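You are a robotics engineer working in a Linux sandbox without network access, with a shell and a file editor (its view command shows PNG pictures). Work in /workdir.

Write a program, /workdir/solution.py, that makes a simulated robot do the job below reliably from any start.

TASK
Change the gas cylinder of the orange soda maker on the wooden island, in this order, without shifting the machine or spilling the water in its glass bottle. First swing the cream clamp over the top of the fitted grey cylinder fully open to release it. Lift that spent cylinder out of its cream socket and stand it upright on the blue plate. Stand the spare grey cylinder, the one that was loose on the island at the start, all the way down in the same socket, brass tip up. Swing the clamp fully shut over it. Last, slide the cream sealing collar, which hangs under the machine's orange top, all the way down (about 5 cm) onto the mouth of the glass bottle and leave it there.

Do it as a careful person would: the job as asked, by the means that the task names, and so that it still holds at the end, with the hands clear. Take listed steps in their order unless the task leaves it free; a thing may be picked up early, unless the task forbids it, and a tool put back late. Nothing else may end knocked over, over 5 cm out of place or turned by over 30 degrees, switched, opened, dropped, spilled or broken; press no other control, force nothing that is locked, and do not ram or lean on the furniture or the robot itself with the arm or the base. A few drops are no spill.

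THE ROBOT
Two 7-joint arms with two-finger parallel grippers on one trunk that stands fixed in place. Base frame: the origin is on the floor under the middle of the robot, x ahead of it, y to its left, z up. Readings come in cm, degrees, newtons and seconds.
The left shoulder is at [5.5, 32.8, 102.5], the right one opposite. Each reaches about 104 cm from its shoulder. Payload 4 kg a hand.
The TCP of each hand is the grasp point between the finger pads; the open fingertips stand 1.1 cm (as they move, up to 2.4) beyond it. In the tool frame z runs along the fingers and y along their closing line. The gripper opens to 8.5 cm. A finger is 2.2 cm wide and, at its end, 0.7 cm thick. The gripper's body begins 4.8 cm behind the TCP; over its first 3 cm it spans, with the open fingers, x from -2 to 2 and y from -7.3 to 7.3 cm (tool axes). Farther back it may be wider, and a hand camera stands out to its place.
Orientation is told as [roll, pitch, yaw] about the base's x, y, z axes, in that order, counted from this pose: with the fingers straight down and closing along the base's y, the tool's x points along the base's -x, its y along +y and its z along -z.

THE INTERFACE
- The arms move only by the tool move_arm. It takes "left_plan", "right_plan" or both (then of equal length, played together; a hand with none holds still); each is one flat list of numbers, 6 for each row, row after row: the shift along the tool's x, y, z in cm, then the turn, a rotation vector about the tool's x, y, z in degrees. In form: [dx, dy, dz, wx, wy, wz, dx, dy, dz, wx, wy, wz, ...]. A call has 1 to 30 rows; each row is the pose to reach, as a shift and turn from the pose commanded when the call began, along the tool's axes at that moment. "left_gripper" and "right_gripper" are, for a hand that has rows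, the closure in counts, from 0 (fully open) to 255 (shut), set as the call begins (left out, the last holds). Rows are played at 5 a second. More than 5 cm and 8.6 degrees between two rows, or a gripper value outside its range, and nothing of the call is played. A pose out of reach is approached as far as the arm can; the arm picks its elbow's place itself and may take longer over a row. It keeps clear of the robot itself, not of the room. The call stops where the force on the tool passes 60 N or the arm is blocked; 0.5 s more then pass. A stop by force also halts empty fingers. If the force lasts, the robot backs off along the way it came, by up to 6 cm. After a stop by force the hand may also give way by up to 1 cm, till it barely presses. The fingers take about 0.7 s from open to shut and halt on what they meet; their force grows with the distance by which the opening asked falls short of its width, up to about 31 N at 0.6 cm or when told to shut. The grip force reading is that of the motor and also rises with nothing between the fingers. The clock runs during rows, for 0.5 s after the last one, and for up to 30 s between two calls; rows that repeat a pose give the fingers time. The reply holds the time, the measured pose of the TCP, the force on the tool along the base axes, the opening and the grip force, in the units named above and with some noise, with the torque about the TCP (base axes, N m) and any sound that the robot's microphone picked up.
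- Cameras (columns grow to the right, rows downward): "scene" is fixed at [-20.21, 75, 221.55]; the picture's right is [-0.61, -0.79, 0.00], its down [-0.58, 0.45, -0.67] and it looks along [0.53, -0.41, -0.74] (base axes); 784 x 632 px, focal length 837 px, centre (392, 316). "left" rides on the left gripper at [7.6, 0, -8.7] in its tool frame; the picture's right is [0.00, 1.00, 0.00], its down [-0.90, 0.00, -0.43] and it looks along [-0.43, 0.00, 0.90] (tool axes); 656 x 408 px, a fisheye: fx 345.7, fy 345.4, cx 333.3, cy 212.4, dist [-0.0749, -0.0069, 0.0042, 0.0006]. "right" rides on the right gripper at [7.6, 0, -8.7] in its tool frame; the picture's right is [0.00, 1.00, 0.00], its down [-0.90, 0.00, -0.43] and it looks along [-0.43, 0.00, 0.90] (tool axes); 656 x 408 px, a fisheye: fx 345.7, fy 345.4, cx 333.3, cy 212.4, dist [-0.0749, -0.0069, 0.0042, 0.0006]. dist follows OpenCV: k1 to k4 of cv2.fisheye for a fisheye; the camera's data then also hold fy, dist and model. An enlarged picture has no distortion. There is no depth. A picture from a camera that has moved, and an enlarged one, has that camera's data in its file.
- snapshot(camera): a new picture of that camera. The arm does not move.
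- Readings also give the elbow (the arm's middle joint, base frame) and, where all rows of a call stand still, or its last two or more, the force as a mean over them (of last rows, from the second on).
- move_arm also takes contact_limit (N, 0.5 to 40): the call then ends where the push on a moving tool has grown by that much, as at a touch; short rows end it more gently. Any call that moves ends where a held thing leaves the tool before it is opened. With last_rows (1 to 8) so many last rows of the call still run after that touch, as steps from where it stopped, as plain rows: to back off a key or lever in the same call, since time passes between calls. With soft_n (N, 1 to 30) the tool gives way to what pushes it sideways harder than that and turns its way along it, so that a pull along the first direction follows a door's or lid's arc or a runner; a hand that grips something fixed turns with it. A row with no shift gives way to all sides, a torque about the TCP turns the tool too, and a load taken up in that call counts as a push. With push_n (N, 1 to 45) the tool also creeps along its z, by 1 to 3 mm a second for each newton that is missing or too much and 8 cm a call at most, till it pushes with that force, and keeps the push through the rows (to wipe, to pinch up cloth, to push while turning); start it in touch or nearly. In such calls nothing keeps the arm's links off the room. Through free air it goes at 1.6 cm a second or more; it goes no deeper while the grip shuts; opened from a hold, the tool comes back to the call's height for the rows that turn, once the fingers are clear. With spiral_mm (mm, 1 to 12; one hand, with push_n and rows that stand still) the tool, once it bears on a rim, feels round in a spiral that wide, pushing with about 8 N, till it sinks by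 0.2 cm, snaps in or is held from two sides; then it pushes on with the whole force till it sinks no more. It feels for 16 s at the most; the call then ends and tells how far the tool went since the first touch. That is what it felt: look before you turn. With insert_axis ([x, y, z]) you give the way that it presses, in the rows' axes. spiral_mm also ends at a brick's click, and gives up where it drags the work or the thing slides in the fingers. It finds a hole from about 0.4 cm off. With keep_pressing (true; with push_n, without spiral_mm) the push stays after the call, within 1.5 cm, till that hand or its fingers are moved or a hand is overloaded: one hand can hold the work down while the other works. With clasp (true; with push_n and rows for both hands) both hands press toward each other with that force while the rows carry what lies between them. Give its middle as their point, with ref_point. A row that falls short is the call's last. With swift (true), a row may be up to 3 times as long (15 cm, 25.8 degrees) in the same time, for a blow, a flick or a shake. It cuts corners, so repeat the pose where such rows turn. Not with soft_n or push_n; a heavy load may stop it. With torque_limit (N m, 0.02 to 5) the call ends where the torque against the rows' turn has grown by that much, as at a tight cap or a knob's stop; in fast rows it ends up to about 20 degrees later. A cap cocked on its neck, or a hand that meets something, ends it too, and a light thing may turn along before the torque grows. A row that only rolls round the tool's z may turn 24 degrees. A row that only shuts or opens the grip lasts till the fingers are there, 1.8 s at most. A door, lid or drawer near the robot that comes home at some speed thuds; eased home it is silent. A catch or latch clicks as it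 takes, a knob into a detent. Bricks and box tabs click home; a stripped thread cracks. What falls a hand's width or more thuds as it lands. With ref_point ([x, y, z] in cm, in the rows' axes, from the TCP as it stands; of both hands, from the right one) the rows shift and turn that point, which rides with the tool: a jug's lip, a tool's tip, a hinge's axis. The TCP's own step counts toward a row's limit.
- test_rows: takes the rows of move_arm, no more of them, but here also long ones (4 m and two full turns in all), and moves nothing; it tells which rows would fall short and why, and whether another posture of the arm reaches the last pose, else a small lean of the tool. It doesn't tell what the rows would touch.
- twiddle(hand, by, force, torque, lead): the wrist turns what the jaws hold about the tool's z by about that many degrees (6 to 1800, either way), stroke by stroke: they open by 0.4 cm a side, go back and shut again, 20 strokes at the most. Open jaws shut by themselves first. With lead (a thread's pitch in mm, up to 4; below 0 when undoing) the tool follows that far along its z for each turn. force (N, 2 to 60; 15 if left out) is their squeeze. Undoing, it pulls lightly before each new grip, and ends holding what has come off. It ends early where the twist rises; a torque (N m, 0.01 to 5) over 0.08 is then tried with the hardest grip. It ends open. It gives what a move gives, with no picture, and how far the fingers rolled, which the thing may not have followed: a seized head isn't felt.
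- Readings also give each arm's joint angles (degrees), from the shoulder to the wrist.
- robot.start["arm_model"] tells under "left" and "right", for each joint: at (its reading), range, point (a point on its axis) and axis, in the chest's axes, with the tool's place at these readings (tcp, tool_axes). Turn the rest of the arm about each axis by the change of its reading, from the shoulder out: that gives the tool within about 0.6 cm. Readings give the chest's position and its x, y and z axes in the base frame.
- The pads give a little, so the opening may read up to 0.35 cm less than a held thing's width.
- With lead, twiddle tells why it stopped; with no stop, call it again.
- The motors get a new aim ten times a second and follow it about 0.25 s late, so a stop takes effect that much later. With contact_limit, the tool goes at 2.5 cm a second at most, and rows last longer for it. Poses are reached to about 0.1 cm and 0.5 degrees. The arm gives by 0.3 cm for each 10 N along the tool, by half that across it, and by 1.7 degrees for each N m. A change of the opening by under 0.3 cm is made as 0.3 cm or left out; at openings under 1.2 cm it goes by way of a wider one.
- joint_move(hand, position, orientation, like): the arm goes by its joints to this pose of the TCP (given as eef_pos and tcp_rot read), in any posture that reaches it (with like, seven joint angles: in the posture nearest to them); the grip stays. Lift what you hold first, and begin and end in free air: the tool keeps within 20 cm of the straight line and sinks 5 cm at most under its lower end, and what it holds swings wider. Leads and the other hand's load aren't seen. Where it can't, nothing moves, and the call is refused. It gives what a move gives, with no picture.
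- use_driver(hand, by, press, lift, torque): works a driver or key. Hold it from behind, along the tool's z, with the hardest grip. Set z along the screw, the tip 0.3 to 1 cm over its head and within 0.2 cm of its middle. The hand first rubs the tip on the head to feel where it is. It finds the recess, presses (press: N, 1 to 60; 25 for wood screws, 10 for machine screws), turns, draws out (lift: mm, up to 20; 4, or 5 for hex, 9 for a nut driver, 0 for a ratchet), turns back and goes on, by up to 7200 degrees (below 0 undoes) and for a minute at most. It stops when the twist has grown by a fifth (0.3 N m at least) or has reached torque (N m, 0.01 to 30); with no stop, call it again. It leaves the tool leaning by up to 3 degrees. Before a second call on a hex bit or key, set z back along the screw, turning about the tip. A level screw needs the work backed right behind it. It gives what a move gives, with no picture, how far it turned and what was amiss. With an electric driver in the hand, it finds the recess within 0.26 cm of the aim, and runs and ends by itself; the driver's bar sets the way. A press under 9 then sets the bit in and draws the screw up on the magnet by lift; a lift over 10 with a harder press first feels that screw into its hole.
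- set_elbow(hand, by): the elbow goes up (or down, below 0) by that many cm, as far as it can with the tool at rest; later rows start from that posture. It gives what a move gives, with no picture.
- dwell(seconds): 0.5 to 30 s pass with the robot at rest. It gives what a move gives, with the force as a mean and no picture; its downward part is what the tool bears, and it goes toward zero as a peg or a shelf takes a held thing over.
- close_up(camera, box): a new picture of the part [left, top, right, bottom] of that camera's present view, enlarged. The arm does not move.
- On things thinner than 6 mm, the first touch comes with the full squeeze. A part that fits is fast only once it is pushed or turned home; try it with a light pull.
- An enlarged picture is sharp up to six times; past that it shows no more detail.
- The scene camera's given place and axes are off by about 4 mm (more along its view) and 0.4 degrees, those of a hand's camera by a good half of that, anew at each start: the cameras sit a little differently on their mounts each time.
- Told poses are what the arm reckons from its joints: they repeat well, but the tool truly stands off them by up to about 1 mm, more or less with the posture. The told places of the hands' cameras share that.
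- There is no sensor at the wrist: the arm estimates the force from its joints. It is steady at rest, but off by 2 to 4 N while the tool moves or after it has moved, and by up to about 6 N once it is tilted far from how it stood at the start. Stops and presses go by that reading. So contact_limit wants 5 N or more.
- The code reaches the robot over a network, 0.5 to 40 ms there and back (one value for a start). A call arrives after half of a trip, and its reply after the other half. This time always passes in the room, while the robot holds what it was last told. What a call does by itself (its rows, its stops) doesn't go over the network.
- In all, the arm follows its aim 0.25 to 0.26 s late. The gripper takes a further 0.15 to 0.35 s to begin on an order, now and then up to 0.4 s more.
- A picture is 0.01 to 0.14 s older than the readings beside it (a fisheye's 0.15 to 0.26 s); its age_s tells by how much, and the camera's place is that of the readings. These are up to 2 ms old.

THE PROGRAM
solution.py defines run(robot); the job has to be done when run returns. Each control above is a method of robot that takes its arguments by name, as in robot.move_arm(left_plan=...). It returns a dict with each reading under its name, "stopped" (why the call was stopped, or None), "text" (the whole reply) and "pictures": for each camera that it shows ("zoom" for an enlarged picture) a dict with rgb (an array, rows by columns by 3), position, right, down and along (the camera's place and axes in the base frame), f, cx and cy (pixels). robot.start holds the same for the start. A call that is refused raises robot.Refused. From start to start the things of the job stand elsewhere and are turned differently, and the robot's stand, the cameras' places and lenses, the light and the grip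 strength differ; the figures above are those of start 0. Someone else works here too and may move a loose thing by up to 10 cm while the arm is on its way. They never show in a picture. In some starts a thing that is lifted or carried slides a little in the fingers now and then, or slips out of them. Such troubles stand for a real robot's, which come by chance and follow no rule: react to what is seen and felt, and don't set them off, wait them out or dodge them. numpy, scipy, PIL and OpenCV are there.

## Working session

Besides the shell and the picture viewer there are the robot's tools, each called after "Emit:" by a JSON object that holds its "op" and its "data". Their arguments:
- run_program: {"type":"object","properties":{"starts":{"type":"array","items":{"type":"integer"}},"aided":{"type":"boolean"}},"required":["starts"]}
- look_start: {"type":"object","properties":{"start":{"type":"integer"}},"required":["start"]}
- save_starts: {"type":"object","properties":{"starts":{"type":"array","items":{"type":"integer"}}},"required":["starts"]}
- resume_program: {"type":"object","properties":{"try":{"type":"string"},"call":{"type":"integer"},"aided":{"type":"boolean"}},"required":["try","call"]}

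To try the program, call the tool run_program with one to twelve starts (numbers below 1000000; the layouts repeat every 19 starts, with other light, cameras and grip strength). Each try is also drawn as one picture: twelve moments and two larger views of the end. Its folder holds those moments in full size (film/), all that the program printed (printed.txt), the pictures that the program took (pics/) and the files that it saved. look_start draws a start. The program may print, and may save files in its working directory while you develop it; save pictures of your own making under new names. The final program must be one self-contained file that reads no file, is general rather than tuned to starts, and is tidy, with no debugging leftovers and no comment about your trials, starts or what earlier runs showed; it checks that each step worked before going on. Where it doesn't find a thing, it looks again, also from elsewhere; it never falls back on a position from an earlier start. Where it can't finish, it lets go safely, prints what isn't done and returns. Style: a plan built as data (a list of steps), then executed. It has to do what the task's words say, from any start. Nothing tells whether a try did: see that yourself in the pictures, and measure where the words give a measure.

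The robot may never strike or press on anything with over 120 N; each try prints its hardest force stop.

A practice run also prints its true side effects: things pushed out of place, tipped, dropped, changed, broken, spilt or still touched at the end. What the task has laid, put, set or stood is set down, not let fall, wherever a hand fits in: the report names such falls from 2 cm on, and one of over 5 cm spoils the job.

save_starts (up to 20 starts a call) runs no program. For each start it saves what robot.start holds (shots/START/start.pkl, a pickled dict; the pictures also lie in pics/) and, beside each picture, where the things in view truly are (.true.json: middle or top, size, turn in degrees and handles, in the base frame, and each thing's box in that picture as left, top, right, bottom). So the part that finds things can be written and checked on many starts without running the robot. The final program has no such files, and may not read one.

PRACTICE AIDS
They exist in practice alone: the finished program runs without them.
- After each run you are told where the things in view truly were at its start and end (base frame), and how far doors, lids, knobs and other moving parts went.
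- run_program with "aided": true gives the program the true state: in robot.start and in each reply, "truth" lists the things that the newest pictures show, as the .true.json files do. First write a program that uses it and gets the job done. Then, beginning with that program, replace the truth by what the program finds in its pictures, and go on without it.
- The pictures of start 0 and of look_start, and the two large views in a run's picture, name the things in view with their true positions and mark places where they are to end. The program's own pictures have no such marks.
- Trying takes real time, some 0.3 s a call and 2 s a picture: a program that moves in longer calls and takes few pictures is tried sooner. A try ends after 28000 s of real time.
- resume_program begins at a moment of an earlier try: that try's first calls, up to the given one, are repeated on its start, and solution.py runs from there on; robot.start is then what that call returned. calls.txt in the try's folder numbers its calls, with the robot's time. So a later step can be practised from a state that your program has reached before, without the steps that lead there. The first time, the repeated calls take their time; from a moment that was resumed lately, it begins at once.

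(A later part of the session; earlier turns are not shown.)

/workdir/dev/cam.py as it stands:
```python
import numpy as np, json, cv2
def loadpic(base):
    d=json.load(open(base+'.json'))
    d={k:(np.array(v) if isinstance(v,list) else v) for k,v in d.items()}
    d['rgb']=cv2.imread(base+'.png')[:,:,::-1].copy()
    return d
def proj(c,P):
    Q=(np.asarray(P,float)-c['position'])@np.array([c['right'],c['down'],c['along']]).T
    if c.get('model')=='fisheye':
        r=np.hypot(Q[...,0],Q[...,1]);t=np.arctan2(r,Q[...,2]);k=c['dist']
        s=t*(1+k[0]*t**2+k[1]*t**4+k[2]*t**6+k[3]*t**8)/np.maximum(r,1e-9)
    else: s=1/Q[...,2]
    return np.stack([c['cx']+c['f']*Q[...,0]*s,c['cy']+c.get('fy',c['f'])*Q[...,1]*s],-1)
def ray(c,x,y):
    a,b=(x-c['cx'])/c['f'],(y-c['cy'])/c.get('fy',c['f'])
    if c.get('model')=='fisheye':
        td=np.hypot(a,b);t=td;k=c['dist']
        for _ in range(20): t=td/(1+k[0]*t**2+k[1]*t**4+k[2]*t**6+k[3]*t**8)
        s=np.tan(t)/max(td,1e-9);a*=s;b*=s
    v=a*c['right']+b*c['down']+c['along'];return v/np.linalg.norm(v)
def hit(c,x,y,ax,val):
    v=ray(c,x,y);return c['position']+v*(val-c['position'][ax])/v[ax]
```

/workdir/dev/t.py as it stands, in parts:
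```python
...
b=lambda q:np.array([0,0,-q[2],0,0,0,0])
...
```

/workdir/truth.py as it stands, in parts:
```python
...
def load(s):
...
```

Emit:
{"op": "run_program", "data": {"starts": [0,19,38,57,76,95], "aided": true}}

```text
start 0: the program ran to its end; ended at 110 s after 68 calls; force stops 0; side effects: none; picture: runs/008_start0/film.png
truly, at the start (base frame, cm): soda maker cylinder clamp middle [83.2, 28.3, 123.7], turned to -0.0 degrees (shut 0.0, open 100.0); soda gas cylinder middle [83.2, 28.6, 107.8], turned 0.0 degrees; side plate middle [40.4, 32.0, 92.1], turned 9.0 degrees; soda gas cylinder middle [75.7, 2.4, 106.0], turned -161.0 degrees; soda maker cylinder bay top [83.2, 28.6, 92.8], turned -180.0 degrees; soda maker sealing head middle [83.2, 41.8, 117.4], slid to 0.06 (shut 0.0, open 5.3)
truly, at the end (base frame, cm): soda maker cylinder clamp middle [83.2, 28.3, 123.7], turned to -0.0 degrees (shut 0.0, open 100.0); soda gas cylinder middle [83.2, 28.6, 107.8], turned 0.0 degrees; side plate middle [40.4, 32.0, 92.1], turned 9.0 degrees; soda gas cylinder middle [75.8, 2.2, 106.0], turned -162.0 degrees; soda maker cylinder bay top [83.2, 28.6, 92.8], turned -180.0 degrees; soda maker sealing head middle [83.2, 41.8, 117.4], slid to 0.06 (shut 0.0, open 5.3); soda maker middle [83.2, 35.5, 107.7], turned -180.0 degrees; soda carafe middle [83.2, 40.8, 101.9], turned -135.0 degrees; soda maker gas button middle [83.2, 39.8, 124.8], slid to -0.0 (shut 0.0, open 0.3)
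truly, parts that move: soda maker cylinder clamp turns from 0 (shut) to 100 (open) degrees: -0 at the start, -0 to -0 on the way, -0 at the end; soda maker sealing head slides from 0 (shut) to 53 (open) mm: 0.6 at the start, 0.6 to 0.6 on the way, 0.6 at the end; soda maker gas button slides from 0 (shut) to 3 (open) mm: -0 at the start, -0 to -0 on the way, -0 at the end
start [ 75.7   2.4 110. ]
now [ 75.7   2.4 110. ] 0
now [75.7, 2.4, 106.0]
at 17.6 [ 75.69   2.46 109.97] rel [-3.97  0.05  0.03] tilt 0 foot 91.0 F [0.8, 0.9, 0.2] 8.51 0.1 []
lift 26.8 [ 75.69   2.43 115.88] rel [-3.98  0.02  0.02] tilt 0 foot 96.9 F [1.4, 0.3, -12.4] 5.93 30.9 []
end 53.1 [ 75.7    2.39 116.02] rel [-4.02 -0.01 -0.  ] tilt 0 foot 97.0 F [1.3, 0.5, -11.7] 5.93 30.7 []
down 58.4 [ 75.7    2.38 110.  ] rel [-4.   -0.02 -0.02] tilt 0 foot 91.0 F [2.4, 0.2, -6.8] 5.93 31.1 ["stopped in row 24 (left hand): the force on the tool changed by as much as was asked; the commande
open 61.9 [ 75.67   2.37 109.9 ] rel [-3.9   0.02  0.13] tilt 0 foot 91.0 F [0.9, 0.0, 1.2] 8.51 0.0 []
now [ 75.8   2.3 110. ] 0
now [75.8, 2.3, 106.0]
at 69.3 [ 75.83   2.33 110.  ] rel [-4.    0.04 -0.04] tilt 0 foot 91.0 F [1.0, 0.1, -0.8] 8.51 0.1 []
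lift 78.0 [ 75.7    2.27 116.05] rel [-3.95 -0.03 -0.01] tilt 0 foot 97.0 F [1.9, 0.8, -13.1] 5.93 30.6 []
end 100.2 [ 75.82   2.36 116.03] rel [-4.03 -0.03 -0.03] tilt 0 foot 97.0 F [1.5, 0.4, -10.6] 5.93 30.7 []
down 105.5 [ 75.73   2.27 110.03] rel [-4.03 -0.05  0.06] tilt 0 foot 91.0 F [0.8, -0.9, -6.9] 5.93 31.2 ["stopped in row 24 (left hand): the force on the tool changed by as much as was asked; the commande
open 109.0 [ 75.73   2.27 109.93] rel [-3.93  0.04  0.09] tilt 0 foot 91.0 F [1.8, 0.0, 1.1] 8.51 0.1 []

start 19: the program ran to its end; ended at 108 s after 68 calls; force stops 0; side effects: none; picture: runs/008_start19/film.png
truly, at the start (base frame, cm): soda maker cylinder clamp middle [83.2, 28.3, 123.7], turned to -0.0 degrees (shut 0.0, open 100.0); soda gas cylinder middle [83.2, 28.6, 107.8], turned 0.0 degrees; side plate middle [40.4, 32.0, 92.1], turned 9.0 degrees; soda gas cylinder middle [75.7, 2.4, 106.0], turned -161.0 degrees; soda maker cylinder bay top [83.2, 28.6, 92.8], turned -180.0 degrees; soda maker sealing head middle [83.2, 41.8, 117.4], slid to 0.06 (shut 0.0, open 5.3)
truly, at the end (base frame, cm): soda maker cylinder clamp middle [83.2, 28.3, 123.7], turned to -0.0 degrees (shut 0.0, open 100.0); soda gas cylinder middle [83.2, 28.6, 107.8], turned 0.0 degrees; side plate middle [40.4, 32.0, 92.1], turned 9.0 degrees; soda gas cylinder middle [76.1, 2.7, 106.0], turned -166.0 degrees; soda maker cylinder bay top [83.2, 28.6, 92.8], turned -180.0 degrees; soda maker sealing head middle [83.2, 41.8, 117.4], slid to 0.06 (shut 0.0, open 5.3); soda maker middle [83.2, 35.5, 107.7], turned -180.0 degrees; soda carafe middle [83.2, 40.8, 101.9], turned -135.0 degrees; soda maker gas button middle [83.2,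 39.8, 124.8], slid to -0.0 (shut 0.0, open 0.3)
truly, parts that move: soda maker cylinder clamp turns from 0 (shut) to 100 (open) degrees: -0 at the start, -0 to -0 on the way, -0 at the end; soda maker sealing head slides from 0 (shut) to 53 (open) mm: 0.6 at the start, 0.6 to 0.6 on the way, 0.6 at the end; soda maker gas button slides from 0 (shut) to 3 (open) mm: -0 at the start, -0 to -0 on the way, -0 at the end
start [ 75.7   2.4 110. ]
now [ 75.7   2.4 110. ] 0
now [75.7, 2.4, 106.0]
at 17.6 [ 75.69   2.35 110.02] rel [-4.02 -0.05 -0.01] tilt 0 foot 91.0 F [-0.2, 1.8, -0.4] 8.51 0.1 []
lift 26.4 [ 75.74   2.46 115.94] rel [-4.04 -0.19  0.1 ] tilt 0 foot 96.9 F [0.7, 1.1, -13.3] 5.93 33.4 []
end 48.9 [ 75.75   2.49 115.95] rel [-4.25 -0.15  0.1 ] tilt 0 foot 96.7 F [-0.5, 1.8, -14.6] 5.85 31.5 []
down 53.9 [ 75.73   2.48 110.24] rel [-4.24 -0.17  0.1 ] tilt 0 foot 91.0 F [1.0, 1.3, -8.8] 5.85 31.7 ["stopped in row 22 (left hand): the force on the tool changed by as much as was asked; the commande
open 57.0 [ 75.76   2.51 110.19] rel [-4.19 -0.14  0.09] tilt 0 foot 91.0 F [-0.2, 2.0, 1.2] 8.51 0.1 []
now [ 75.9   2.6 110. ] 0
now [75.9, 2.6, 106.0]
at 64.0 [ 75.88   2.67 110.04] rel [-4.04  0.05  0.02] tilt 0 foot 91.0 F [1.2, 2.9, -0.5] 8.51 0.0 []
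lift 73.4 [ 75.97   2.58 116.04] rel [-4.04 -0.16  0.09] tilt 0 foot 96.9 F [0.1, 2.4, -14.4] 5.89 33.1 []
end 98.1 [ 75.82   2.68 116.01] rel [-4.11 -0.17  0.13] tilt 0 foot 96.9 F [-0.2, 2.4, -13.0] 5.89 33.5 []
down 103.3 [ 75.88   2.58 110.08] rel [-4.08 -0.14  0.07] tilt 0 foot 91.0 F [-0.1, 2.4, -8.5] 5.89 33.4 ["stopped in row 23 (left hand): the force on the tool changed by as much as was asked; the commande
open 106.2 [ 75.87   2.6  109.96] rel [-3.96 -0.16  0.18] tilt 0 foot 91.0 F [-0.4, 3.8, 0.5] 8.51 0.0 []

start 38: the program ran to its end; ended at 109 s after 68 calls; force stops 0; side effects: none; picture: runs/008_start38/film.png
truly, at the start (base frame, cm): soda maker cylinder clamp middle [83.2, 28.3, 123.7], turned to -0.0 degrees (shut 0.0, open 100.0); soda gas cylinder middle [83.2, 28.6, 107.8], turned 0.0 degrees; side plate middle [40.4, 32.0, 92.1], turned 9.0 degrees; soda gas cylinder middle [75.7, 2.4, 106.0], turned -161.0 degrees; soda maker sealing head middle [83.2, 41.8, 117.4], slid to 0.06 (shut 0.0, open 5.3)
truly, at the end (base frame, cm): soda maker cylinder clamp middle [83.2, 28.3, 123.7], turned to -0.0 degrees (shut 0.0, open 100.0); soda gas cylinder middle [83.2, 28.6, 107.8], turned 0.0 degrees; side plate middle [40.4, 32.0, 92.1], turned 9.0 degrees; soda gas cylinder middle [75.7, 2.4, 106.0], turned -161.0 degrees; soda maker sealing head middle [83.2, 41.8, 117.4], slid to 0.06 (shut 0.0, open 5.3); soda maker middle [83.2, 35.5, 107.7], turned -180.0 degrees; soda carafe middle [83.2, 40.8, 101.9], turned -135.0 degrees; soda maker gas button middle [83.2, 39.8, 124.8], slid to -0.0 (shut 0.0, open 0.3)
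truly, parts that move: soda maker cylinder clamp turns from 0 (shut) to 100 (open) degrees: -0 at the start, -0 to -0 on the way, -0 at the end; soda maker sealing head slides from 0 (shut) to 53 (open) mm: 0.6 at the start, 0.6 to 0.6 on the way, 0.6 at the end; soda maker gas button slides from 0 (shut) to 3 (open) mm: -0 at the start, -0 to -0 on the way, -0 at the end
start [ 75.7   2.4 110. ]
now [ 75.7   2.4 110. ] 0
now [75.7, 2.4, 106.0]
at 17.5 [ 75.71   2.43 110.  ] rel [-4.    0.03  0.  ] tilt 0 foot 91.0 F [2.1, -3.1, 0.8] 8.51 0.1 []
lift 26.6 [ 75.7    2.42 115.99] rel [-3.99  0.01 -0.01] tilt 0 foot 97.0 F [-0.4, -2.0, -11.4] 5.91 41.4 []
end 50.8 [ 75.73   2.37 115.96] rel [-3.96 -0.02 -0.02] tilt 0 foot 97.0 F [-0.7, -3.1, -11.8] 5.91 41.6 []
down 56.1 [ 75.66   2.34 110.  ] rel [-4.   -0.07  0.02] tilt 0 foot 91.0 F [-0.4, -1.7, -8.8] 5.91 41.2 ["stopped in row 24 (left hand): the force on the tool changed by as much as was asked; the commande
open 59.0 [ 75.67   2.34 109.9 ] rel [-3.9  -0.07  0.01] tilt 0 foot 91.0 F [-1.3, -1.8, -0.3] 8.51 0.1 []
now [ 75.7   2.4 110. ] 0
now [75.7, 2.4, 106.0]
at 66.3 [ 75.77   2.45 110.08] rel [-4.08  0.07 -0.05] tilt 0 foot 91.0 F [0.5, -2.5, -0.9] 8.51 0.1 []
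lift 75.5 [ 75.75   2.36 115.95] rel [-3.95 -0.05  0.03] tilt 0 foot 97.0 F [0.1, -3.5, -12.4] 5.91 40.9 []
end 98.3 [ 75.69   2.4  116.1 ] rel [-4.   -0.    0.01] tilt 0 foot 97.1 F [0.7, -3.1, -11.7] 5.91 41.2 []
down 103.8 [ 75.67   2.36 109.96] rel [-3.96 -0.05  0.01] tilt 0 foot 91.0 F [-1.2, -2.2, -7.5] 5.91 41.6 ["stopped in row 24 (left hand): the force on the tool changed by as much as was asked; the commande
open 107.2 [ 75.69   2.38 109.71] rel [-3.71 -0.02  0.  ] tilt 0 foot 91.0 F [-0.4, -4.3, 0.9] 8.51 0.1 []

start 57: the program ran to its end; ended at 108 s after 68 calls; force stops 0; side effects: none; picture: runs/008_start57/film.png
truly, at the start (base frame, cm): soda maker cylinder clamp middle [83.2, 28.3, 123.7], turned to -0.0 degrees (shut 0.0, open 100.0); soda gas cylinder middle [83.2, 28.6, 107.8], turned 0.0 degrees; side plate middle [40.4, 32.0, 92.1], turned 9.0 degrees; soda gas cylinder middle [75.7, 2.4, 106.0], turned -161.0 degrees; soda maker cylinder bay top [83.2, 28.6, 92.8], turned -180.0 degrees; soda maker sealing head middle [83.2, 41.8, 117.4], slid to 0.06 (shut 0.0, open 5.3)
truly, at the end (base frame, cm): soda maker cylinder clamp middle [83.2, 28.3, 123.7], turned to -0.0 degrees (shut 0.0, open 100.0); soda gas cylinder middle [83.2, 28.6, 107.8], turned 0.0 degrees; side plate middle [40.4, 32.0, 92.1], turned 9.0 degrees; soda gas cylinder middle [75.9, 2.4, 106.0], turned -166.0 degrees; soda maker cylinder bay top [83.2, 28.6, 92.8], turned -180.0 degrees; soda maker sealing head middle [83.2, 41.8, 117.4], slid to 0.06 (shut 0.0, open 5.3); soda maker middle [83.2, 35.5, 107.7], turned -180.0 degrees; soda carafe middle [83.2, 40.8, 101.9], turned -135.0 degrees; soda maker gas button middle [83.2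, 39.8, 124.8], slid to -0.0 (shut 0.0, open 0.3)
truly, parts that move: soda maker cylinder clamp turns from 0 (shut) to 100 (open) degrees: -0 at the start, -0 to -0 on the way, -0 at the end; soda maker sealing head slides from 0 (shut) to 53 (open) mm: 0.6 at the start, 0.6 to 0.6 on the way, 0.6 at the end; soda maker gas button slides from 0 (shut) to 3 (open) mm: -0 at the start, -0 to -0 on the way, -0 at the end
start [ 75.7   2.4 110. ]
now [ 75.7   2.4 110. ] 0
now [75.7, 2.4, 106.0]
at 17.6 [ 75.71   2.33 110.04] rel [-4.04 -0.06 -0.03] tilt 0 foot 91.0 F [-1.7, -3.5, 0.8] 8.53 0.1 []
lift 26.3 [ 75.71   2.37 115.97] rel [-4.07  0.09  0.04] tilt 0 foot 96.9 F [-0.6, -4.4, -10.9] 5.92 38.4 []
end 49.9 [ 75.71   2.33 115.94] rel [-4.24  0.03  0.  ] tilt 0 foot 96.7 F [-3.0, -2.5, -11.7] 5.84 36.0 []
down 55.0 [ 75.7    2.38 110.24] rel [-4.24  0.08  0.03] tilt 0 foot 91.0 F [0.4, -1.8, -6.6] 5.84 36.0 ["stopped in row 23 (left hand): the force on the tool changed by as much as was asked; the commande
open 58.0 [ 75.67   2.38 110.15] rel [-4.15  0.07  0.06] tilt 0 foot 91.0 F [-1.5, -2.1, 1.4] 8.53 0.0 []
now [ 75.7   2.3 110. ] 0
now [75.7, 2.3, 106.0]
at 65.5 [ 75.75   2.27 110.01] rel [-4.01 -0.01 -0.06] tilt 0 foot 91.0 F [-2.2, -3.0, 0.0] 8.53 0.1 []
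lift 74.4 [ 75.76   2.25 116.04] rel [-3.94  0.03  0.05] tilt 0 foot 97.0 F [-0.3, -2.1, -11.6] 5.88 38.5 []
carry 82.0 [ 69.69  11.26 115.89] rel [-4.29  0.02  0.12] tilt 0 foot 96.6 F [-1.0, -3.2, -10.8] 5.84 38.4 []
end 97.6 [ 75.69   2.37 116.04] rel [-4.24  0.06  0.03] tilt 0 foot 96.8 F [-0.6, -2.1, -11.1] 5.84 39.0 []
down 102.7 [ 75.73   2.39 110.3 ] rel [-4.3  -0.03  0.06] tilt 0 foot 91.0 F [0.9, -3.3, -5.9] 5.84 38.5 ["stopped in row 23 (left hand): the force on the tool changed by as much as was asked; the commande
open 106.2 [ 75.75   2.4  110.18] rel [-4.18 -0.05  0.14] tilt 0 foot 91.0 F [-1.2, -3.2, 0.5] 8.53 0.1 []

start 76: the program ran to its end; ended at 114 s after 68 calls; force stops 0; side effects: none; picture: runs/008_start76/film.png
truly, at the start (base frame, cm): soda maker cylinder clamp middle [83.2, 28.3, 123.7], turned to -0.0 degrees (shut 0.0, open 100.0); soda gas cylinder middle [83.2, 28.6, 107.8], turned 0.0 degrees; side plate middle [40.4, 32.0, 92.1], turned 9.0 degrees; soda gas cylinder middle [75.7, 2.4, 106.0], turned -161.0 degrees; soda maker cylinder bay top [83.2, 28.6, 92.8], turned -180.0 degrees; soda maker sealing head middle [83.2, 41.8, 117.4], slid to 0.06 (shut 0.0, open 5.3)
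truly, at the end (base frame, cm): soda maker cylinder clamp middle [83.2, 28.3, 123.7], turned to -0.0 degrees (shut 0.0, open 100.0); soda gas cylinder middle [83.2, 28.6, 107.8], turned 0.0 degrees; side plate middle [40.4, 32.0, 92.1], turned 9.0 degrees; soda gas cylinder middle [75.8, 2.5, 106.0], turned -162.0 degrees; soda maker cylinder bay top [83.2, 28.6, 92.8], turned -180.0 degrees; soda maker sealing head middle [83.2, 41.8, 117.4], slid to 0.06 (shut 0.0, open 5.3); soda maker middle [83.2, 35.5, 107.7], turned -180.0 degrees; soda carafe middle [83.2, 40.8, 101.9], turned -135.0 degrees; soda maker gas button middle [83.2, 39.8, 124.8], slid to -0.0 (shut 0.0, open 0.3)
truly, parts that move: soda maker cylinder clamp turns from 0 (shut) to 100 (open) degrees: -0 at the start, -0 to -0 on the way, -0 at the end; soda maker sealing head slides from 0 (shut) to 53 (open) mm: 0.6 at the start, 0.6 to 0.6 on the way, 0.6 at the end; soda maker gas button slides from 0 (shut) to 3 (open) mm: -0 at the start, -0 to -0 on the way, -0 at the end
start [ 75.7   2.4 110. ]
now [ 75.7   2.4 110. ] 0
now [75.7, 2.4, 106.0]
at 21.1 [ 75.74   2.4  109.95] rel [-3.95  0.01 -0.04] tilt 0 foot 91.0 F [0.2, 2.6, -2.6] 8.53 0.1 []
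lift 29.8 [ 75.67   2.39 116.07] rel [-4.07 -0.11 -0.01] tilt 0 foot 96.9 F [0.3, 0.8, -14.5] 5.92 42.9 []
end 56.1 [ 75.74   2.37 116.02] rel [-4.12 -0.04 -0.04] tilt 0 foot 96.9 F [-0.2, 0.1, -13.1] 5.92 43.7 []
down 61.3 [ 75.81   2.38 110.12] rel [-4.12 -0.02 -0.02] tilt 0 foot 91.0 F [0.0, -0.1, -8.4] 5.92 43.3 ["stopped in row 23 (left hand): the force on the tool changed by as much as was asked; the commande
open 64.4 [ 75.85   2.42 109.91] rel [-3.91  0.04 -0.04] tilt 0 foot 91.0 F [1.5, 0.2, -0.8] 8.53 0.1 []
now [ 75.8   2.4 110. ] 0
now [75.8, 2.4, 106.0]
at 71.8 [ 75.82   2.42 110.02] rel [-4.02  0.03 -0.01] tilt 0 foot 91.0 F [-0.5, 2.5, -0.7] 8.53 0.1 []
lift 80.9 [ 75.79   2.48 115.97] rel [-3.97 -0.02 -0.  ] tilt 0 foot 97.0 F [0.4, 0.9, -14.8] 5.92 43.7 []
end 104.2 [ 75.71   2.36 116.09] rel [-3.99 -0.03 -0.02] tilt 0 foot 97.1 F [-1.7, 1.8, -13.9] 5.92 43.3 []
down 109.5 [ 75.78   2.46 109.98] rel [-3.98 -0.04 -0.01] tilt 0 foot 91.0 F [-0.6, 2.3, -10.1] 5.92 43.6 ["stopped in row 24 (left hand): the force on the tool changed by as much as was asked; the commande
open 112.4 [ 75.78   2.46 109.79] rel [-3.79 -0.04 -0.  ] tilt 0 foot 91.0 F [0.4, 1.2, -0.8] 8.53 0.1 []

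start 95: the program ran to its end; ended at 87 s after 52 calls; force stops 0; side effects: none; picture: runs/008_start95/film.png
truly, at the start (base frame, cm): soda maker cylinder clamp middle [83.2, 28.3, 123.7], turned to -0.0 degrees (shut 0.0, open 100.0); soda gas cylinder middle [83.2, 28.6, 107.8], turned 0.0 degrees; side plate middle [40.4, 32.0, 92.1], turned 9.0 degrees; soda gas cylinder middle [75.7, 2.4, 106.0], turned -161.0 degrees; soda maker cylinder bay top [83.2, 28.6, 92.8], turned -180.0 degrees; soda maker sealing head middle [83.2, 41.8, 117.4], slid to 0.06 (shut 0.0, open 5.3)
truly, at the end (base frame, cm): soda maker cylinder clamp middle [83.2, 28.3, 123.7], turned to -0.0 degrees (shut 0.0, open 100.0); soda gas cylinder middle [83.2, 28.6, 107.8], turned 0.0 degrees; side plate middle [40.4, 32.0, 92.1], turned 9.0 degrees; soda gas cylinder middle [74.2, 4.1, 106.0], turned -164.0 degrees; soda maker cylinder bay top [83.2, 28.6, 92.8], turned -180.0 degrees; soda maker sealing head middle [83.2, 41.8, 117.4], slid to 0.06 (shut 0.0, open 5.3); soda maker middle [83.2, 35.5, 107.7], turned -180.0 degrees; soda carafe middle [83.2, 40.8, 101.9], turned -135.0 degrees; soda maker gas button middle [83.2, 39.8, 124.8], slid to -0.0 (shut 0.0, open 0.3)
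truly, parts that move: soda maker cylinder clamp turns from 0 (shut) to 100 (open) degrees: -0 at the start, -0 to -0 on the way, -0 at the end; soda maker sealing head slides from 0 (shut) to 53 (open) mm: 0.6 at the start, 0.6 to 0.6 on the way, 0.6 at the end; soda maker gas button slides from 0 (shut) to 3 (open) mm: -0 at the start, -0 to -0 on the way, -0 at the end
start [ 75.7   2.4 110. ]
now [ 75.7   2.4 110. ] 0
now [75.7, 2.4, 106.0]
at 20.7 [ 75.73   2.4  110.07] rel [-4.07  0.02 -0.03] tilt 0 foot 91.0 F [1.1, -1.0, 0.3] 8.52 0.0 []
lift 30.2 [ 75.74   2.36 116.01] rel [-4.01  0.06 -0.02] tilt 0 foot 97.0 F [1.8, -2.2, -11.2] 5.92 41.0 []
carry 32.2 [ 73.54   5.31 116.97] rel [-10.88   0.36   0.62] tilt 2 foot 91.0 F [1.3, -3.2, -2.3] 5.04 38.3 ['stopped in row 4 (left hand): the held thing left the tool; the commanded pose is now the measured
end 32.2 [ 73.54   5.31 116.97] rel [-10.88   0.36   0.62] tilt 2 foot 91.0 F [1.3, -3.2, -2.3] 5.04 38.3 ['stopped in row 4 (left hand): the held thing left the tool; the commanded pose is now the measured
open 35.1 [ 73.51   5.3  116.78] rel [-10.79   0.85   0.72] tilt 0 foot 91.0 F [1.5, -2.5, 0.3] 8.48 0.1 []
now [ 74.1   4.2 110. ] 0
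now [74.1, 4.2, 106.0]
at 42.9 [ 74.08   4.13 110.01] rel [-4.01 -0.07 -0.01] tilt 0 foot 91.0 F [1.0, -2.2, 0.7] 8.48 0.0 []
lift 52.1 [ 74.19   4.27 115.92] rel [-4.02  0.06  0.03] tilt 0 foot 96.9 F [0.9, -3.5, -11.3] 5.88 40.0 []
end 77.1 [ 74.01   4.21 116.06] rel [-3.96  0.01 -0.01] tilt 0 foot 97.0 F [2.2, -2.3, -11.7] 5.88 40.4 []
down 82.4 [ 74.1    4.16 110.04] rel [-4.04  0.06  0.02] tilt 0 foot 91.0 F [2.2, -1.8, -5.8] 5.88 40.3 ["stopped in row 24 (left hand): the force on the tool changed by as much as was asked; the commande
open 85.7 [ 74.09   4.14 109.92] rel [-3.92 -0.    0.12] tilt 0 foot 91.0 F [2.0, -2.6, 1.1] 8.52 0.2 []
```

Emit:
{"op": "save_starts", "data": {"starts": [19,20,21,22,23,24,25,26,27,28,29,30,31,32,33,34,35,36,37,38]}}

```text
shots/19: start.pkl, pics/000_scene.true.json, pics/000_right.true.json, pics/000_left.true.json
shots/20: start.pkl, pics/000_scene.true.json, pics/000_right.true.json, pics/000_left.true.json
shots/21: start.pkl, pics/000_scene.true.json, pics/000_right.true.json, pics/000_left.true.json
shots/22: start.pkl, pics/000_scene.true.json, pics/000_right.true.json, pics/000_left.true.json
shots/23: start.pkl, pics/000_scene.true.json, pics/000_right.true.json, pics/000_left.true.json
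shots/24: start.pkl, pics/000_scene.true.json, pics/000_right.true.json, pics/000_left.true.json
shots/25: start.pkl, pics/000_scene.true.json, pics/000_right.true.json, pics/000_left.true.json
shots/26: start.pkl, pics/000_scene.true.json, pics/000_right.true.json, pics/000_left.true.json
shots/27: start.pkl, pics/000_scene.true.json, pics/000_right.true.json, pics/000_left.true.json
shots/28: start.pkl, pics/000_scene.true.json, pics/000_right.true.json, pics/000_left.true.json
shots/29: start.pkl, pics/000_scene.true.json, pics/000_right.true.json, pics/000_left.true.json
shots/30: start.pkl, pics/000_scene.true.json, pics/000_right.true.json, pics/000_left.true.json
shots/31: start.pkl, pics/000_scene.true.json, pics/000_right.true.json, pics/000_left.true.json
shots/32: start.pkl, pics/000_scene.true.json, pics/000_right.true.json, pics/000_left.true.json
shots/33: start.pkl, pics/000_scene.true.json, pics/000_right.true.json, pics/000_left.true.json
shots/34: start.pkl, pics/000_scene.true.json, pics/000_right.true.json, pics/000_left.true.json
shots/35: start.pkl, pics/000_scene.true.json, pics/000_right.true.json, pics/000_left.true.json
shots/36: start.pkl, pics/000_scene.true.json, pics/000_right.true.json, pics/000_left.true.json
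shots/37: start.pkl, pics/000_scene.true.json, pics/000_right.true.json, pics/000_left.true.json
shots/38: start.pkl, pics/000_scene.true.json, pics/000_right.true.json, pics/000_left.true.json
```

Emit:
{"op": "save_starts", "data": {"starts": [39,40,41,42,43,44,45,46,47,48,49,50,51,52,53,54,55,56,57,58]}}

```text
shots/39: start.pkl, pics/000_scene.true.json, pics/000_right.true.json, pics/000_left.true.json
shots/40: start.pkl, pics/000_scene.true.json, pics/000_right.true.json, pics/000_left.true.json
shots/41: start.pkl, pics/000_scene.true.json, pics/000_right.true.json, pics/000_left.true.json
shots/42: start.pkl, pics/000_scene.true.json, pics/000_right.true.json, pics/000_left.true.json
shots/43: start.pkl, pics/000_scene.true.json, pics/000_right.true.json, pics/000_left.true.json
shots/44: start.pkl, pics/000_scene.true.json, pics/000_right.true.json, pics/000_left.true.json
shots/45: start.pkl, pics/000_scene.true.json, pics/000_right.true.json, pics/000_left.true.json
shots/46: start.pkl, pics/000_scene.true.json, pics/000_right.true.json, pics/000_left.true.json
shots/47: start.pkl, pics/000_scene.true.json, pics/000_right.true.json, pics/000_left.true.json
shots/48: start.pkl, pics/000_scene.true.json, pics/000_right.true.json, pics/000_left.true.json
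shots/49: start.pkl, pics/000_scene.true.json, pics/000_right.true.json, pics/000_left.true.json
shots/50: start.pkl, pics/000_scene.true.json, pics/000_right.true.json, pics/000_left.true.json
shots/51: start.pkl, pics/000_scene.true.json, pics/000_right.true.json, pics/000_left.true.json
shots/52: start.pkl, pics/000_scene.true.json, pics/000_right.true.json, pics/000_left.true.json
shots/53: start.pkl, pics/000_scene.true.json, pics/000_right.true.json, pics/000_left.true.json
shots/54: start.pkl, pics/000_scene.true.json, pics/000_right.true.json, pics/000_left.true.json
shots/55: start.pkl, pics/000_scene.true.json, pics/000_right.true.json, pics/000_left.true.json
shots/56: start.pkl, pics/000_scene.true.json, pics/000_right.true.json, pics/000_left.true.json
shots/57: start.pkl, pics/000_scene.true.json, pics/000_right.true.json, pics/000_left.true.json
shots/58: start.pkl, pics/000_scene.true.json, pics/000_right.true.json, pics/000_left.true.json
```

Emit:
{"op": "save_starts", "data": {"starts": [59,60,61,62,63,64,65,66,67,68,69,70,71,72,73,74,75,76,77,78]}}

```text
shots/59: start.pkl, pics/000_scene.true.json, pics/000_right.true.json, pics/000_left.true.json
shots/60: start.pkl, pics/000_scene.true.json, pics/000_right.true.json, pics/000_left.true.json
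shots/61: start.pkl, pics/000_scene.true.json, pics/000_right.true.json, pics/000_left.true.json
shots/62: start.pkl, pics/000_scene.true.json, pics/000_right.true.json, pics/000_left.true.json
shots/63: start.pkl, pics/000_scene.true.json, pics/000_right.true.json, pics/000_left.true.json
shots/64: start.pkl, pics/000_scene.true.json, pics/000_right.true.json, pics/000_left.true.json
shots/65: start.pkl, pics/000_scene.true.json, pics/000_right.true.json, pics/000_left.true.json
shots/66: start.pkl, pics/000_scene.true.json, pics/000_right.true.json, pics/000_left.true.json
shots/67: start.pkl, pics/000_scene.true.json, pics/000_right.true.json, pics/000_left.true.json
shots/68: start.pkl, pics/000_scene.true.json, pics/000_right.true.json, pics/000_left.true.json
shots/69: start.pkl, pics/000_scene.true.json, pics/000_right.true.json, pics/000_left.true.json
shots/70: start.pkl, pics/000_scene.true.json, pics/000_right.true.json, pics/000_left.true.json
shots/71: start.pkl, pics/000_scene.true.json, pics/000_right.true.json, pics/000_left.true.json
shots/72: start.pkl, pics/000_scene.true.json, pics/000_right.true.json, pics/000_left.true.json
shots/73: start.pkl, pics/000_scene.true.json, pics/000_right.true.json, pics/000_left.true.json
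shots/74: start.pkl, pics/000_scene.true.json, pics/000_right.true.json, pics/000_left.true.json
shots/75: start.pkl, pics/000_scene.true.json, pics/000_right.true.json, pics/000_left.true.json
shots/76: start.pkl, pics/000_scene.true.json, pics/000_right.true.json, pics/000_left.true.json
shots/77: start.pkl, pics/000_scene.true.json, pics/000_right.true.json, pics/000_left.true.json
shots/78: start.pkl, pics/000_scene.true.json, pics/000_right.true.json, pics/000_left.true.json
```

```bash
cd /workdir; cat > dev/data.py <<'E'
import json,pickle,numpy as np,glob
def things(s):
    out=[]
    for c in ['scene','left','right']: out+=json.load(open(f'/workdir/shots/{s}/pics/000_{c}.true.json'))['things']
    return out
def layout(s):
    T=[t for k in range(s%19,79,19) for t in things(k)]
    bay=[t for t in T if 'bay' in t['name']][0]
    return dict(bay=np.array(bay['top'][:2]),yaw=(bay['yaw']-90)%360,
      spare=np.array([t for t in T if 'gas cyl' in t['name'] and t['centre'][2]<107][0]['centre'][:2]),
      plate=np.array([t for t in T if 'plate' in t['name']][0]['centre'][:2]))
def start(s): return pickle.load(open(f'/workdir/shots/{s}/start.pkl','rb'))
E
cd dev; python3 -c "
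from data import *
from cam import *
np.set_printoptions(precision=2,suppress=True,linewidth=150)
ims=[];crops=[]
for s in range(79):
    L=layout(s)
    for t in things(s):
        if 'plate' in t['name']: assert np.allclose(t['centre'][:2],L['plate'],atol=.11),s
    c=start(s)['pictures']['scene']
    if s>=19 and s<79:
        p=proj(c,[*L['bay'],108]);q=proj(c,[*L['spare'],106]);m=(p*2+q)/3;d=np.linalg.norm(c['position']-[*L['bay'],108]);w=c['f']*30/d
        M=np.array([[80/w,0,80-m[0]*80/w],[0,80/w,80-m[1]*80/w]]);crops.append(cv2.warpAffine(c['rgb'],M,(160,160),flags=cv2.INTER_AREA))
cv2.imwrite('../v/a.png',np.vstack([np.hstack(crops[i*10:i*10+10]) for i in range(6)])[:,:,::-1])
for s in [0,2,6,9,11,14,17,15,10,5]:
    c=start(s)['pictures']['scene']
    X,Y=np.meshgrid(np.arange(150,-30,-.6),np.arange(120,-120,-.75),indexing='ij')
    uv=proj(c,np.stack([X,Y,X*0+91],-1)).astype(np.float32)
    ims.append(cv2.remap(c['rgb'],uv[...,0],uv[...,1],cv2.INTER_LINEAR))
cv2.imwrite('../v/b.png',np.vstack([np.hstack(ims[:5]),np.hstack(ims[5:])])[:,:,::-1])
"
```

```text
(no output)
```

View /workdir/v/a.png

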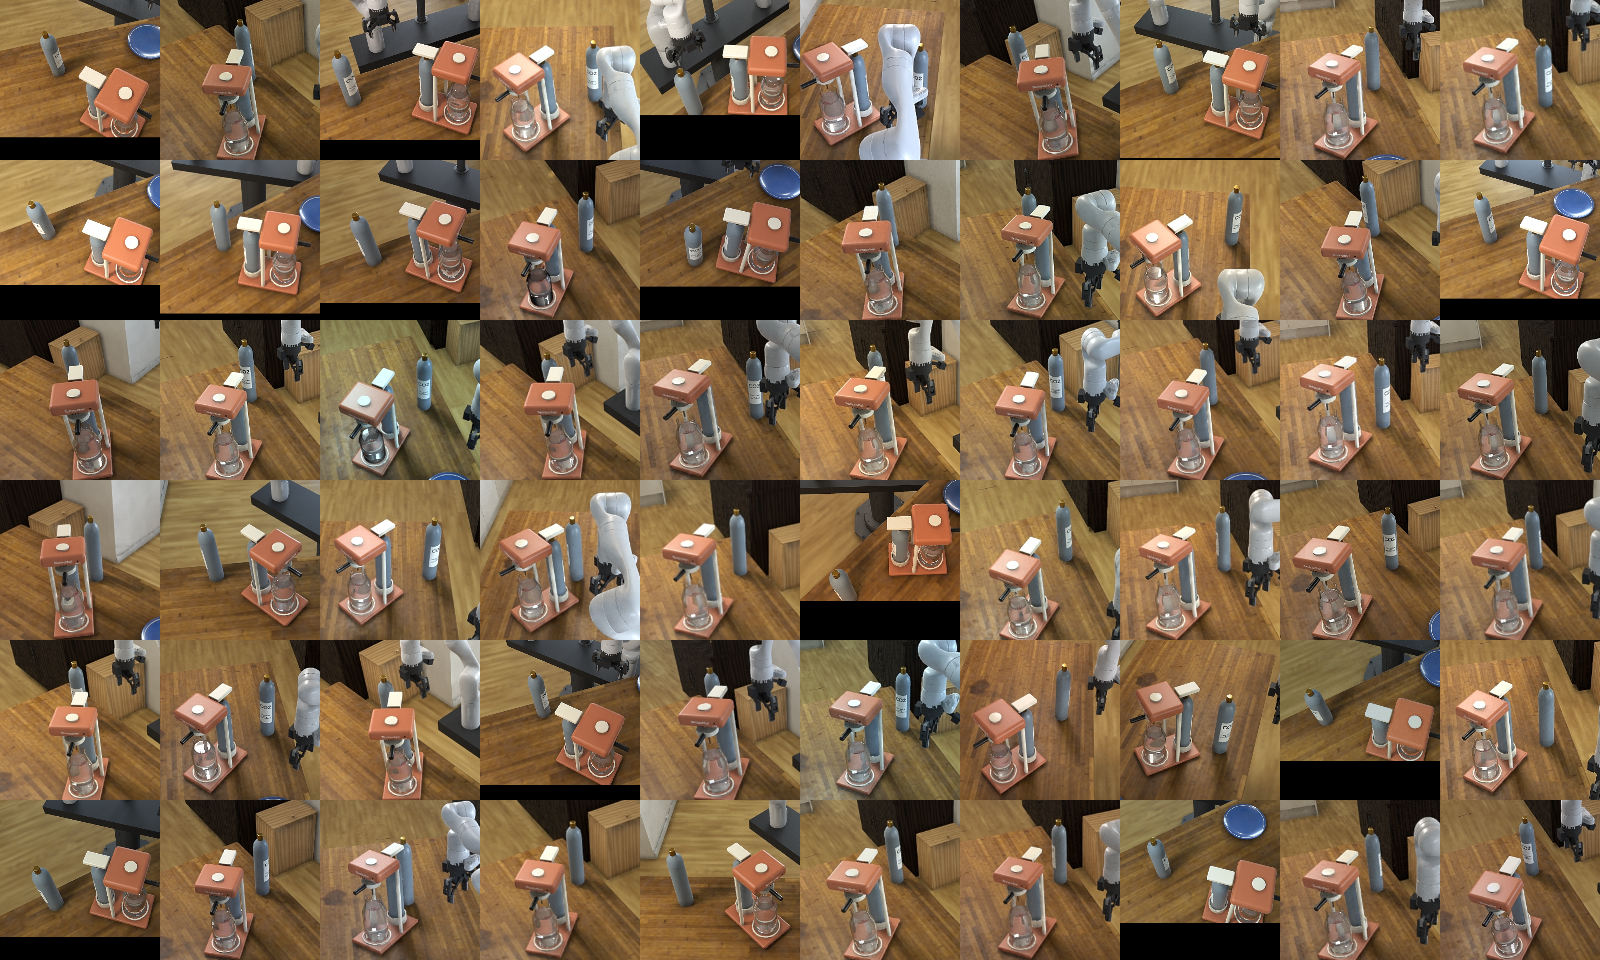

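View /workdir/v/b.png

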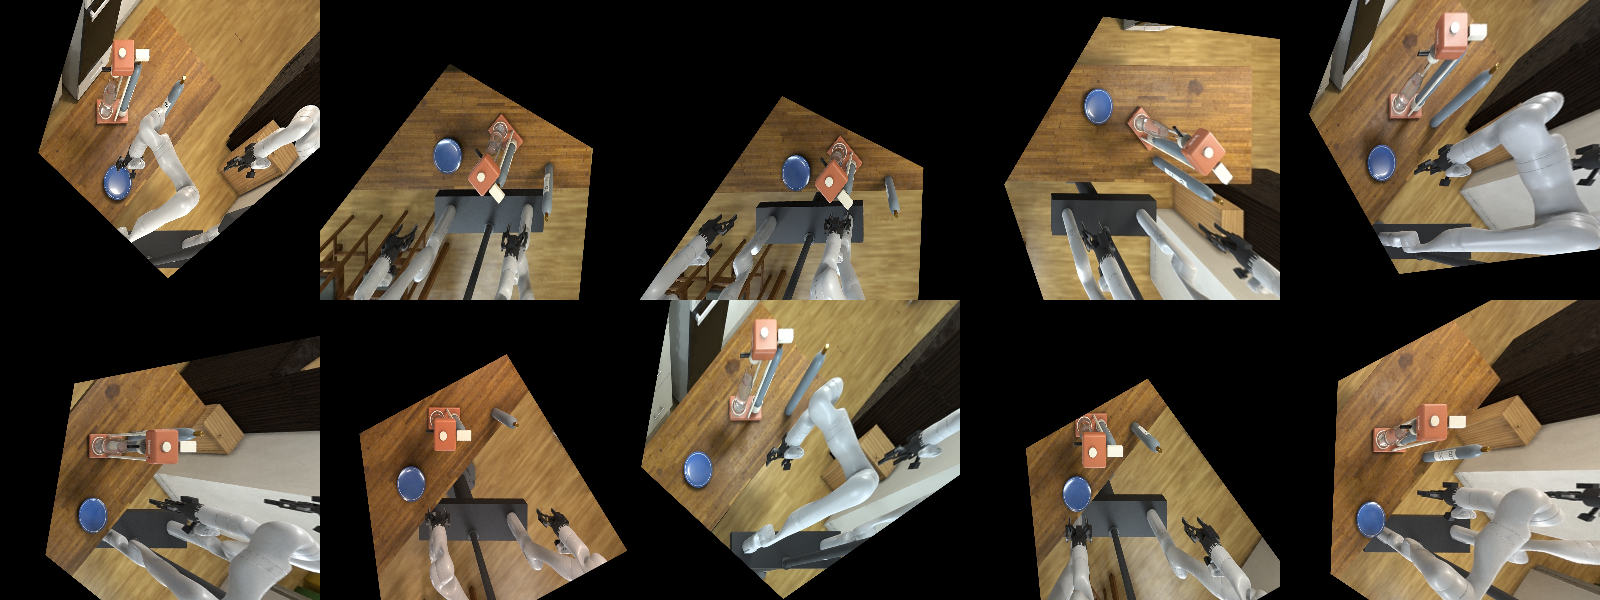

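```bash
cd /workdir/dev; cat > col.py <<'E'
from data import *
from cam import *
np.set_printoptions(precision=2,suppress=True,linewidth=150)
def samp(c,P):
    uv=proj(c,np.array(P,float));ok=(uv[:,0]>0)&(uv[:,0]<783)&(uv[:,1]>0)&(uv[:,1]<631);uv=uv[ok].astype(int)
    return np.median(c['rgb'][uv[:,1],uv[:,0]],0) if len(uv) else np.full(3,np.nan)
D={k:[] for k in ['top','clamp','body','brass','plate','wood']}
for s in range(79):
    L=layout(s);c=start(s)['pictures']['scene'];y=np.radians(L['yaw']);u=np.array([np.cos(y),np.sin(y),0]);v=np.array([-u[1],u[0],0]);o=np.r_[L['bay'],0]
    Z=np.array([0,0,1.])
    D['top'].append(samp(c,[o+a*u+b*v+124.5*Z for a in (7,10,14) for b in(-4,4)]))
    D['clamp'].append(samp(c,[o+a*u+b*v+124.5*Z for a in (-2,0,2) for b in(-.5,.5)]))
    D['body'].append(samp(c,[[*L['spare'],z] for z in np.arange(111,116,.5)]))
    D['brass'].append(samp(c,[[*L['spare'],z] for z in np.arange(119,120.6,.3)]))
    D['plate'].append(samp(c,[[L['plate'][0]+a,L['plate'][1]+b,92] for a in range(-5,6,2) for b in range(-5,6,2)]))
    m=(L['plate']+L['bay'])/2
    D['wood'].append(samp(c,[[m[0]+a,m[1]+b,91] for a in range(-15,16,2) for b in range(-15,16,2)]))
f=lambda x:np.c_[np.log(x[:,0]/x[:,1]),np.log(x[:,2]/x[:,1]),np.log(x[:,1])]
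F={k:f(np.array(v)+8.) for k,v in D.items()}
for k in F:
    print(k,'abs',*[np.nanpercentile(F[k][:,i],[0,5,50,95,100]) for i in range(3)])
for r in ['wood','clamp']:
  for k in F:
    if k!=r:print(k,'-',r,*[np.nanpercentile((F[k]-F[r])[:,i],[0,5,50,95,100]) for i in range(3)])
E
python3 col.py
```

```text
top abs [0.05 0.18 0.4  0.51 0.6 ] [-0.41 -0.36 -0.25 -0.09 -0.03] [4.66 4.73 4.98 5.34 5.41]
clamp abs [-0.12 -0.02  0.01  0.07  0.1 ] [-0.17 -0.14 -0.07  0.    0.  ] [5.32 5.39 5.52 5.57 5.57]
body abs [-0.28 -0.15 -0.09 -0.01  0.47] [-0.27 -0.02  0.05  0.11  0.14] [4.35 4.42 4.76 5.05 5.52]
brass abs [0.   0.11 0.28 0.41 0.51] [-1.5  -1.09 -0.81 -0.3  -0.14] [3.95 4.05 4.41 4.92 5.57]
plate abs [-0.52 -0.37 -0.28 -0.13 -0.05] [0.15 0.26 0.4  0.47 0.51] [4.32 4.38 4.54 4.92 5.19]
wood abs [0.08 0.18 0.26 0.33 0.37] [-0.6  -0.53 -0.43 -0.15  0.37] [4.25 4.32 4.48 4.71 4.95]
top - wood [-0.09 -0.05  0.14  0.23  0.28] [-0.52 -0.07  0.18  0.32  0.35] [0.04 0.21 0.51 0.8  0.86]
clamp - wood [-0.32 -0.29 -0.24 -0.17 -0.14] [-0.37  0.13  0.35  0.47  0.48] [0.62 0.84 1.04 1.14 1.17]
body - wood [-0.42 -0.39 -0.35 -0.28  0.2 ] [-0.23  0.24  0.46  0.58  0.6 ] [-0.08  0.03  0.23  0.49  1.03]
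brass - wood [-0.26 -0.13  0.02  0.14  0.21] [-1.27 -0.72 -0.4   0.06  0.34] [-0.58 -0.43 -0.09  0.46  0.85]
plate - wood [-0.68 -0.64 -0.54 -0.34 -0.27] [0.09 0.53 0.83 0.98 1.01] [-0.26 -0.1   0.07  0.24  0.52]
top - clamp [0.14 0.17 0.39 0.49 0.53] [-0.36 -0.28 -0.18 -0.03  0.01] [-0.75 -0.73 -0.54 -0.2  -0.07]
body - clamp [-0.19 -0.16 -0.11 -0.06  0.45] [-0.19  0.03  0.12  0.18  0.2 ] [-1.12 -1.04 -0.76 -0.47 -0.01]
brass - clamp [0.   0.07 0.26 0.39 0.46] [-1.4  -1.01 -0.76 -0.26 -0.07] [-1.62 -1.49 -1.11 -0.51 -0.  ]
plate - clamp [-0.44 -0.39 -0.29 -0.13 -0.04] [0.19 0.27 0.47 0.55 0.58] [-1.12 -1.09 -0.96 -0.66 -0.36]
wood - clamp [0.14 0.17 0.24 0.29 0.32] [-0.48 -0.47 -0.35 -0.13  0.37] [-1.17 -1.14 -1.04 -0.84 -0.62]
```

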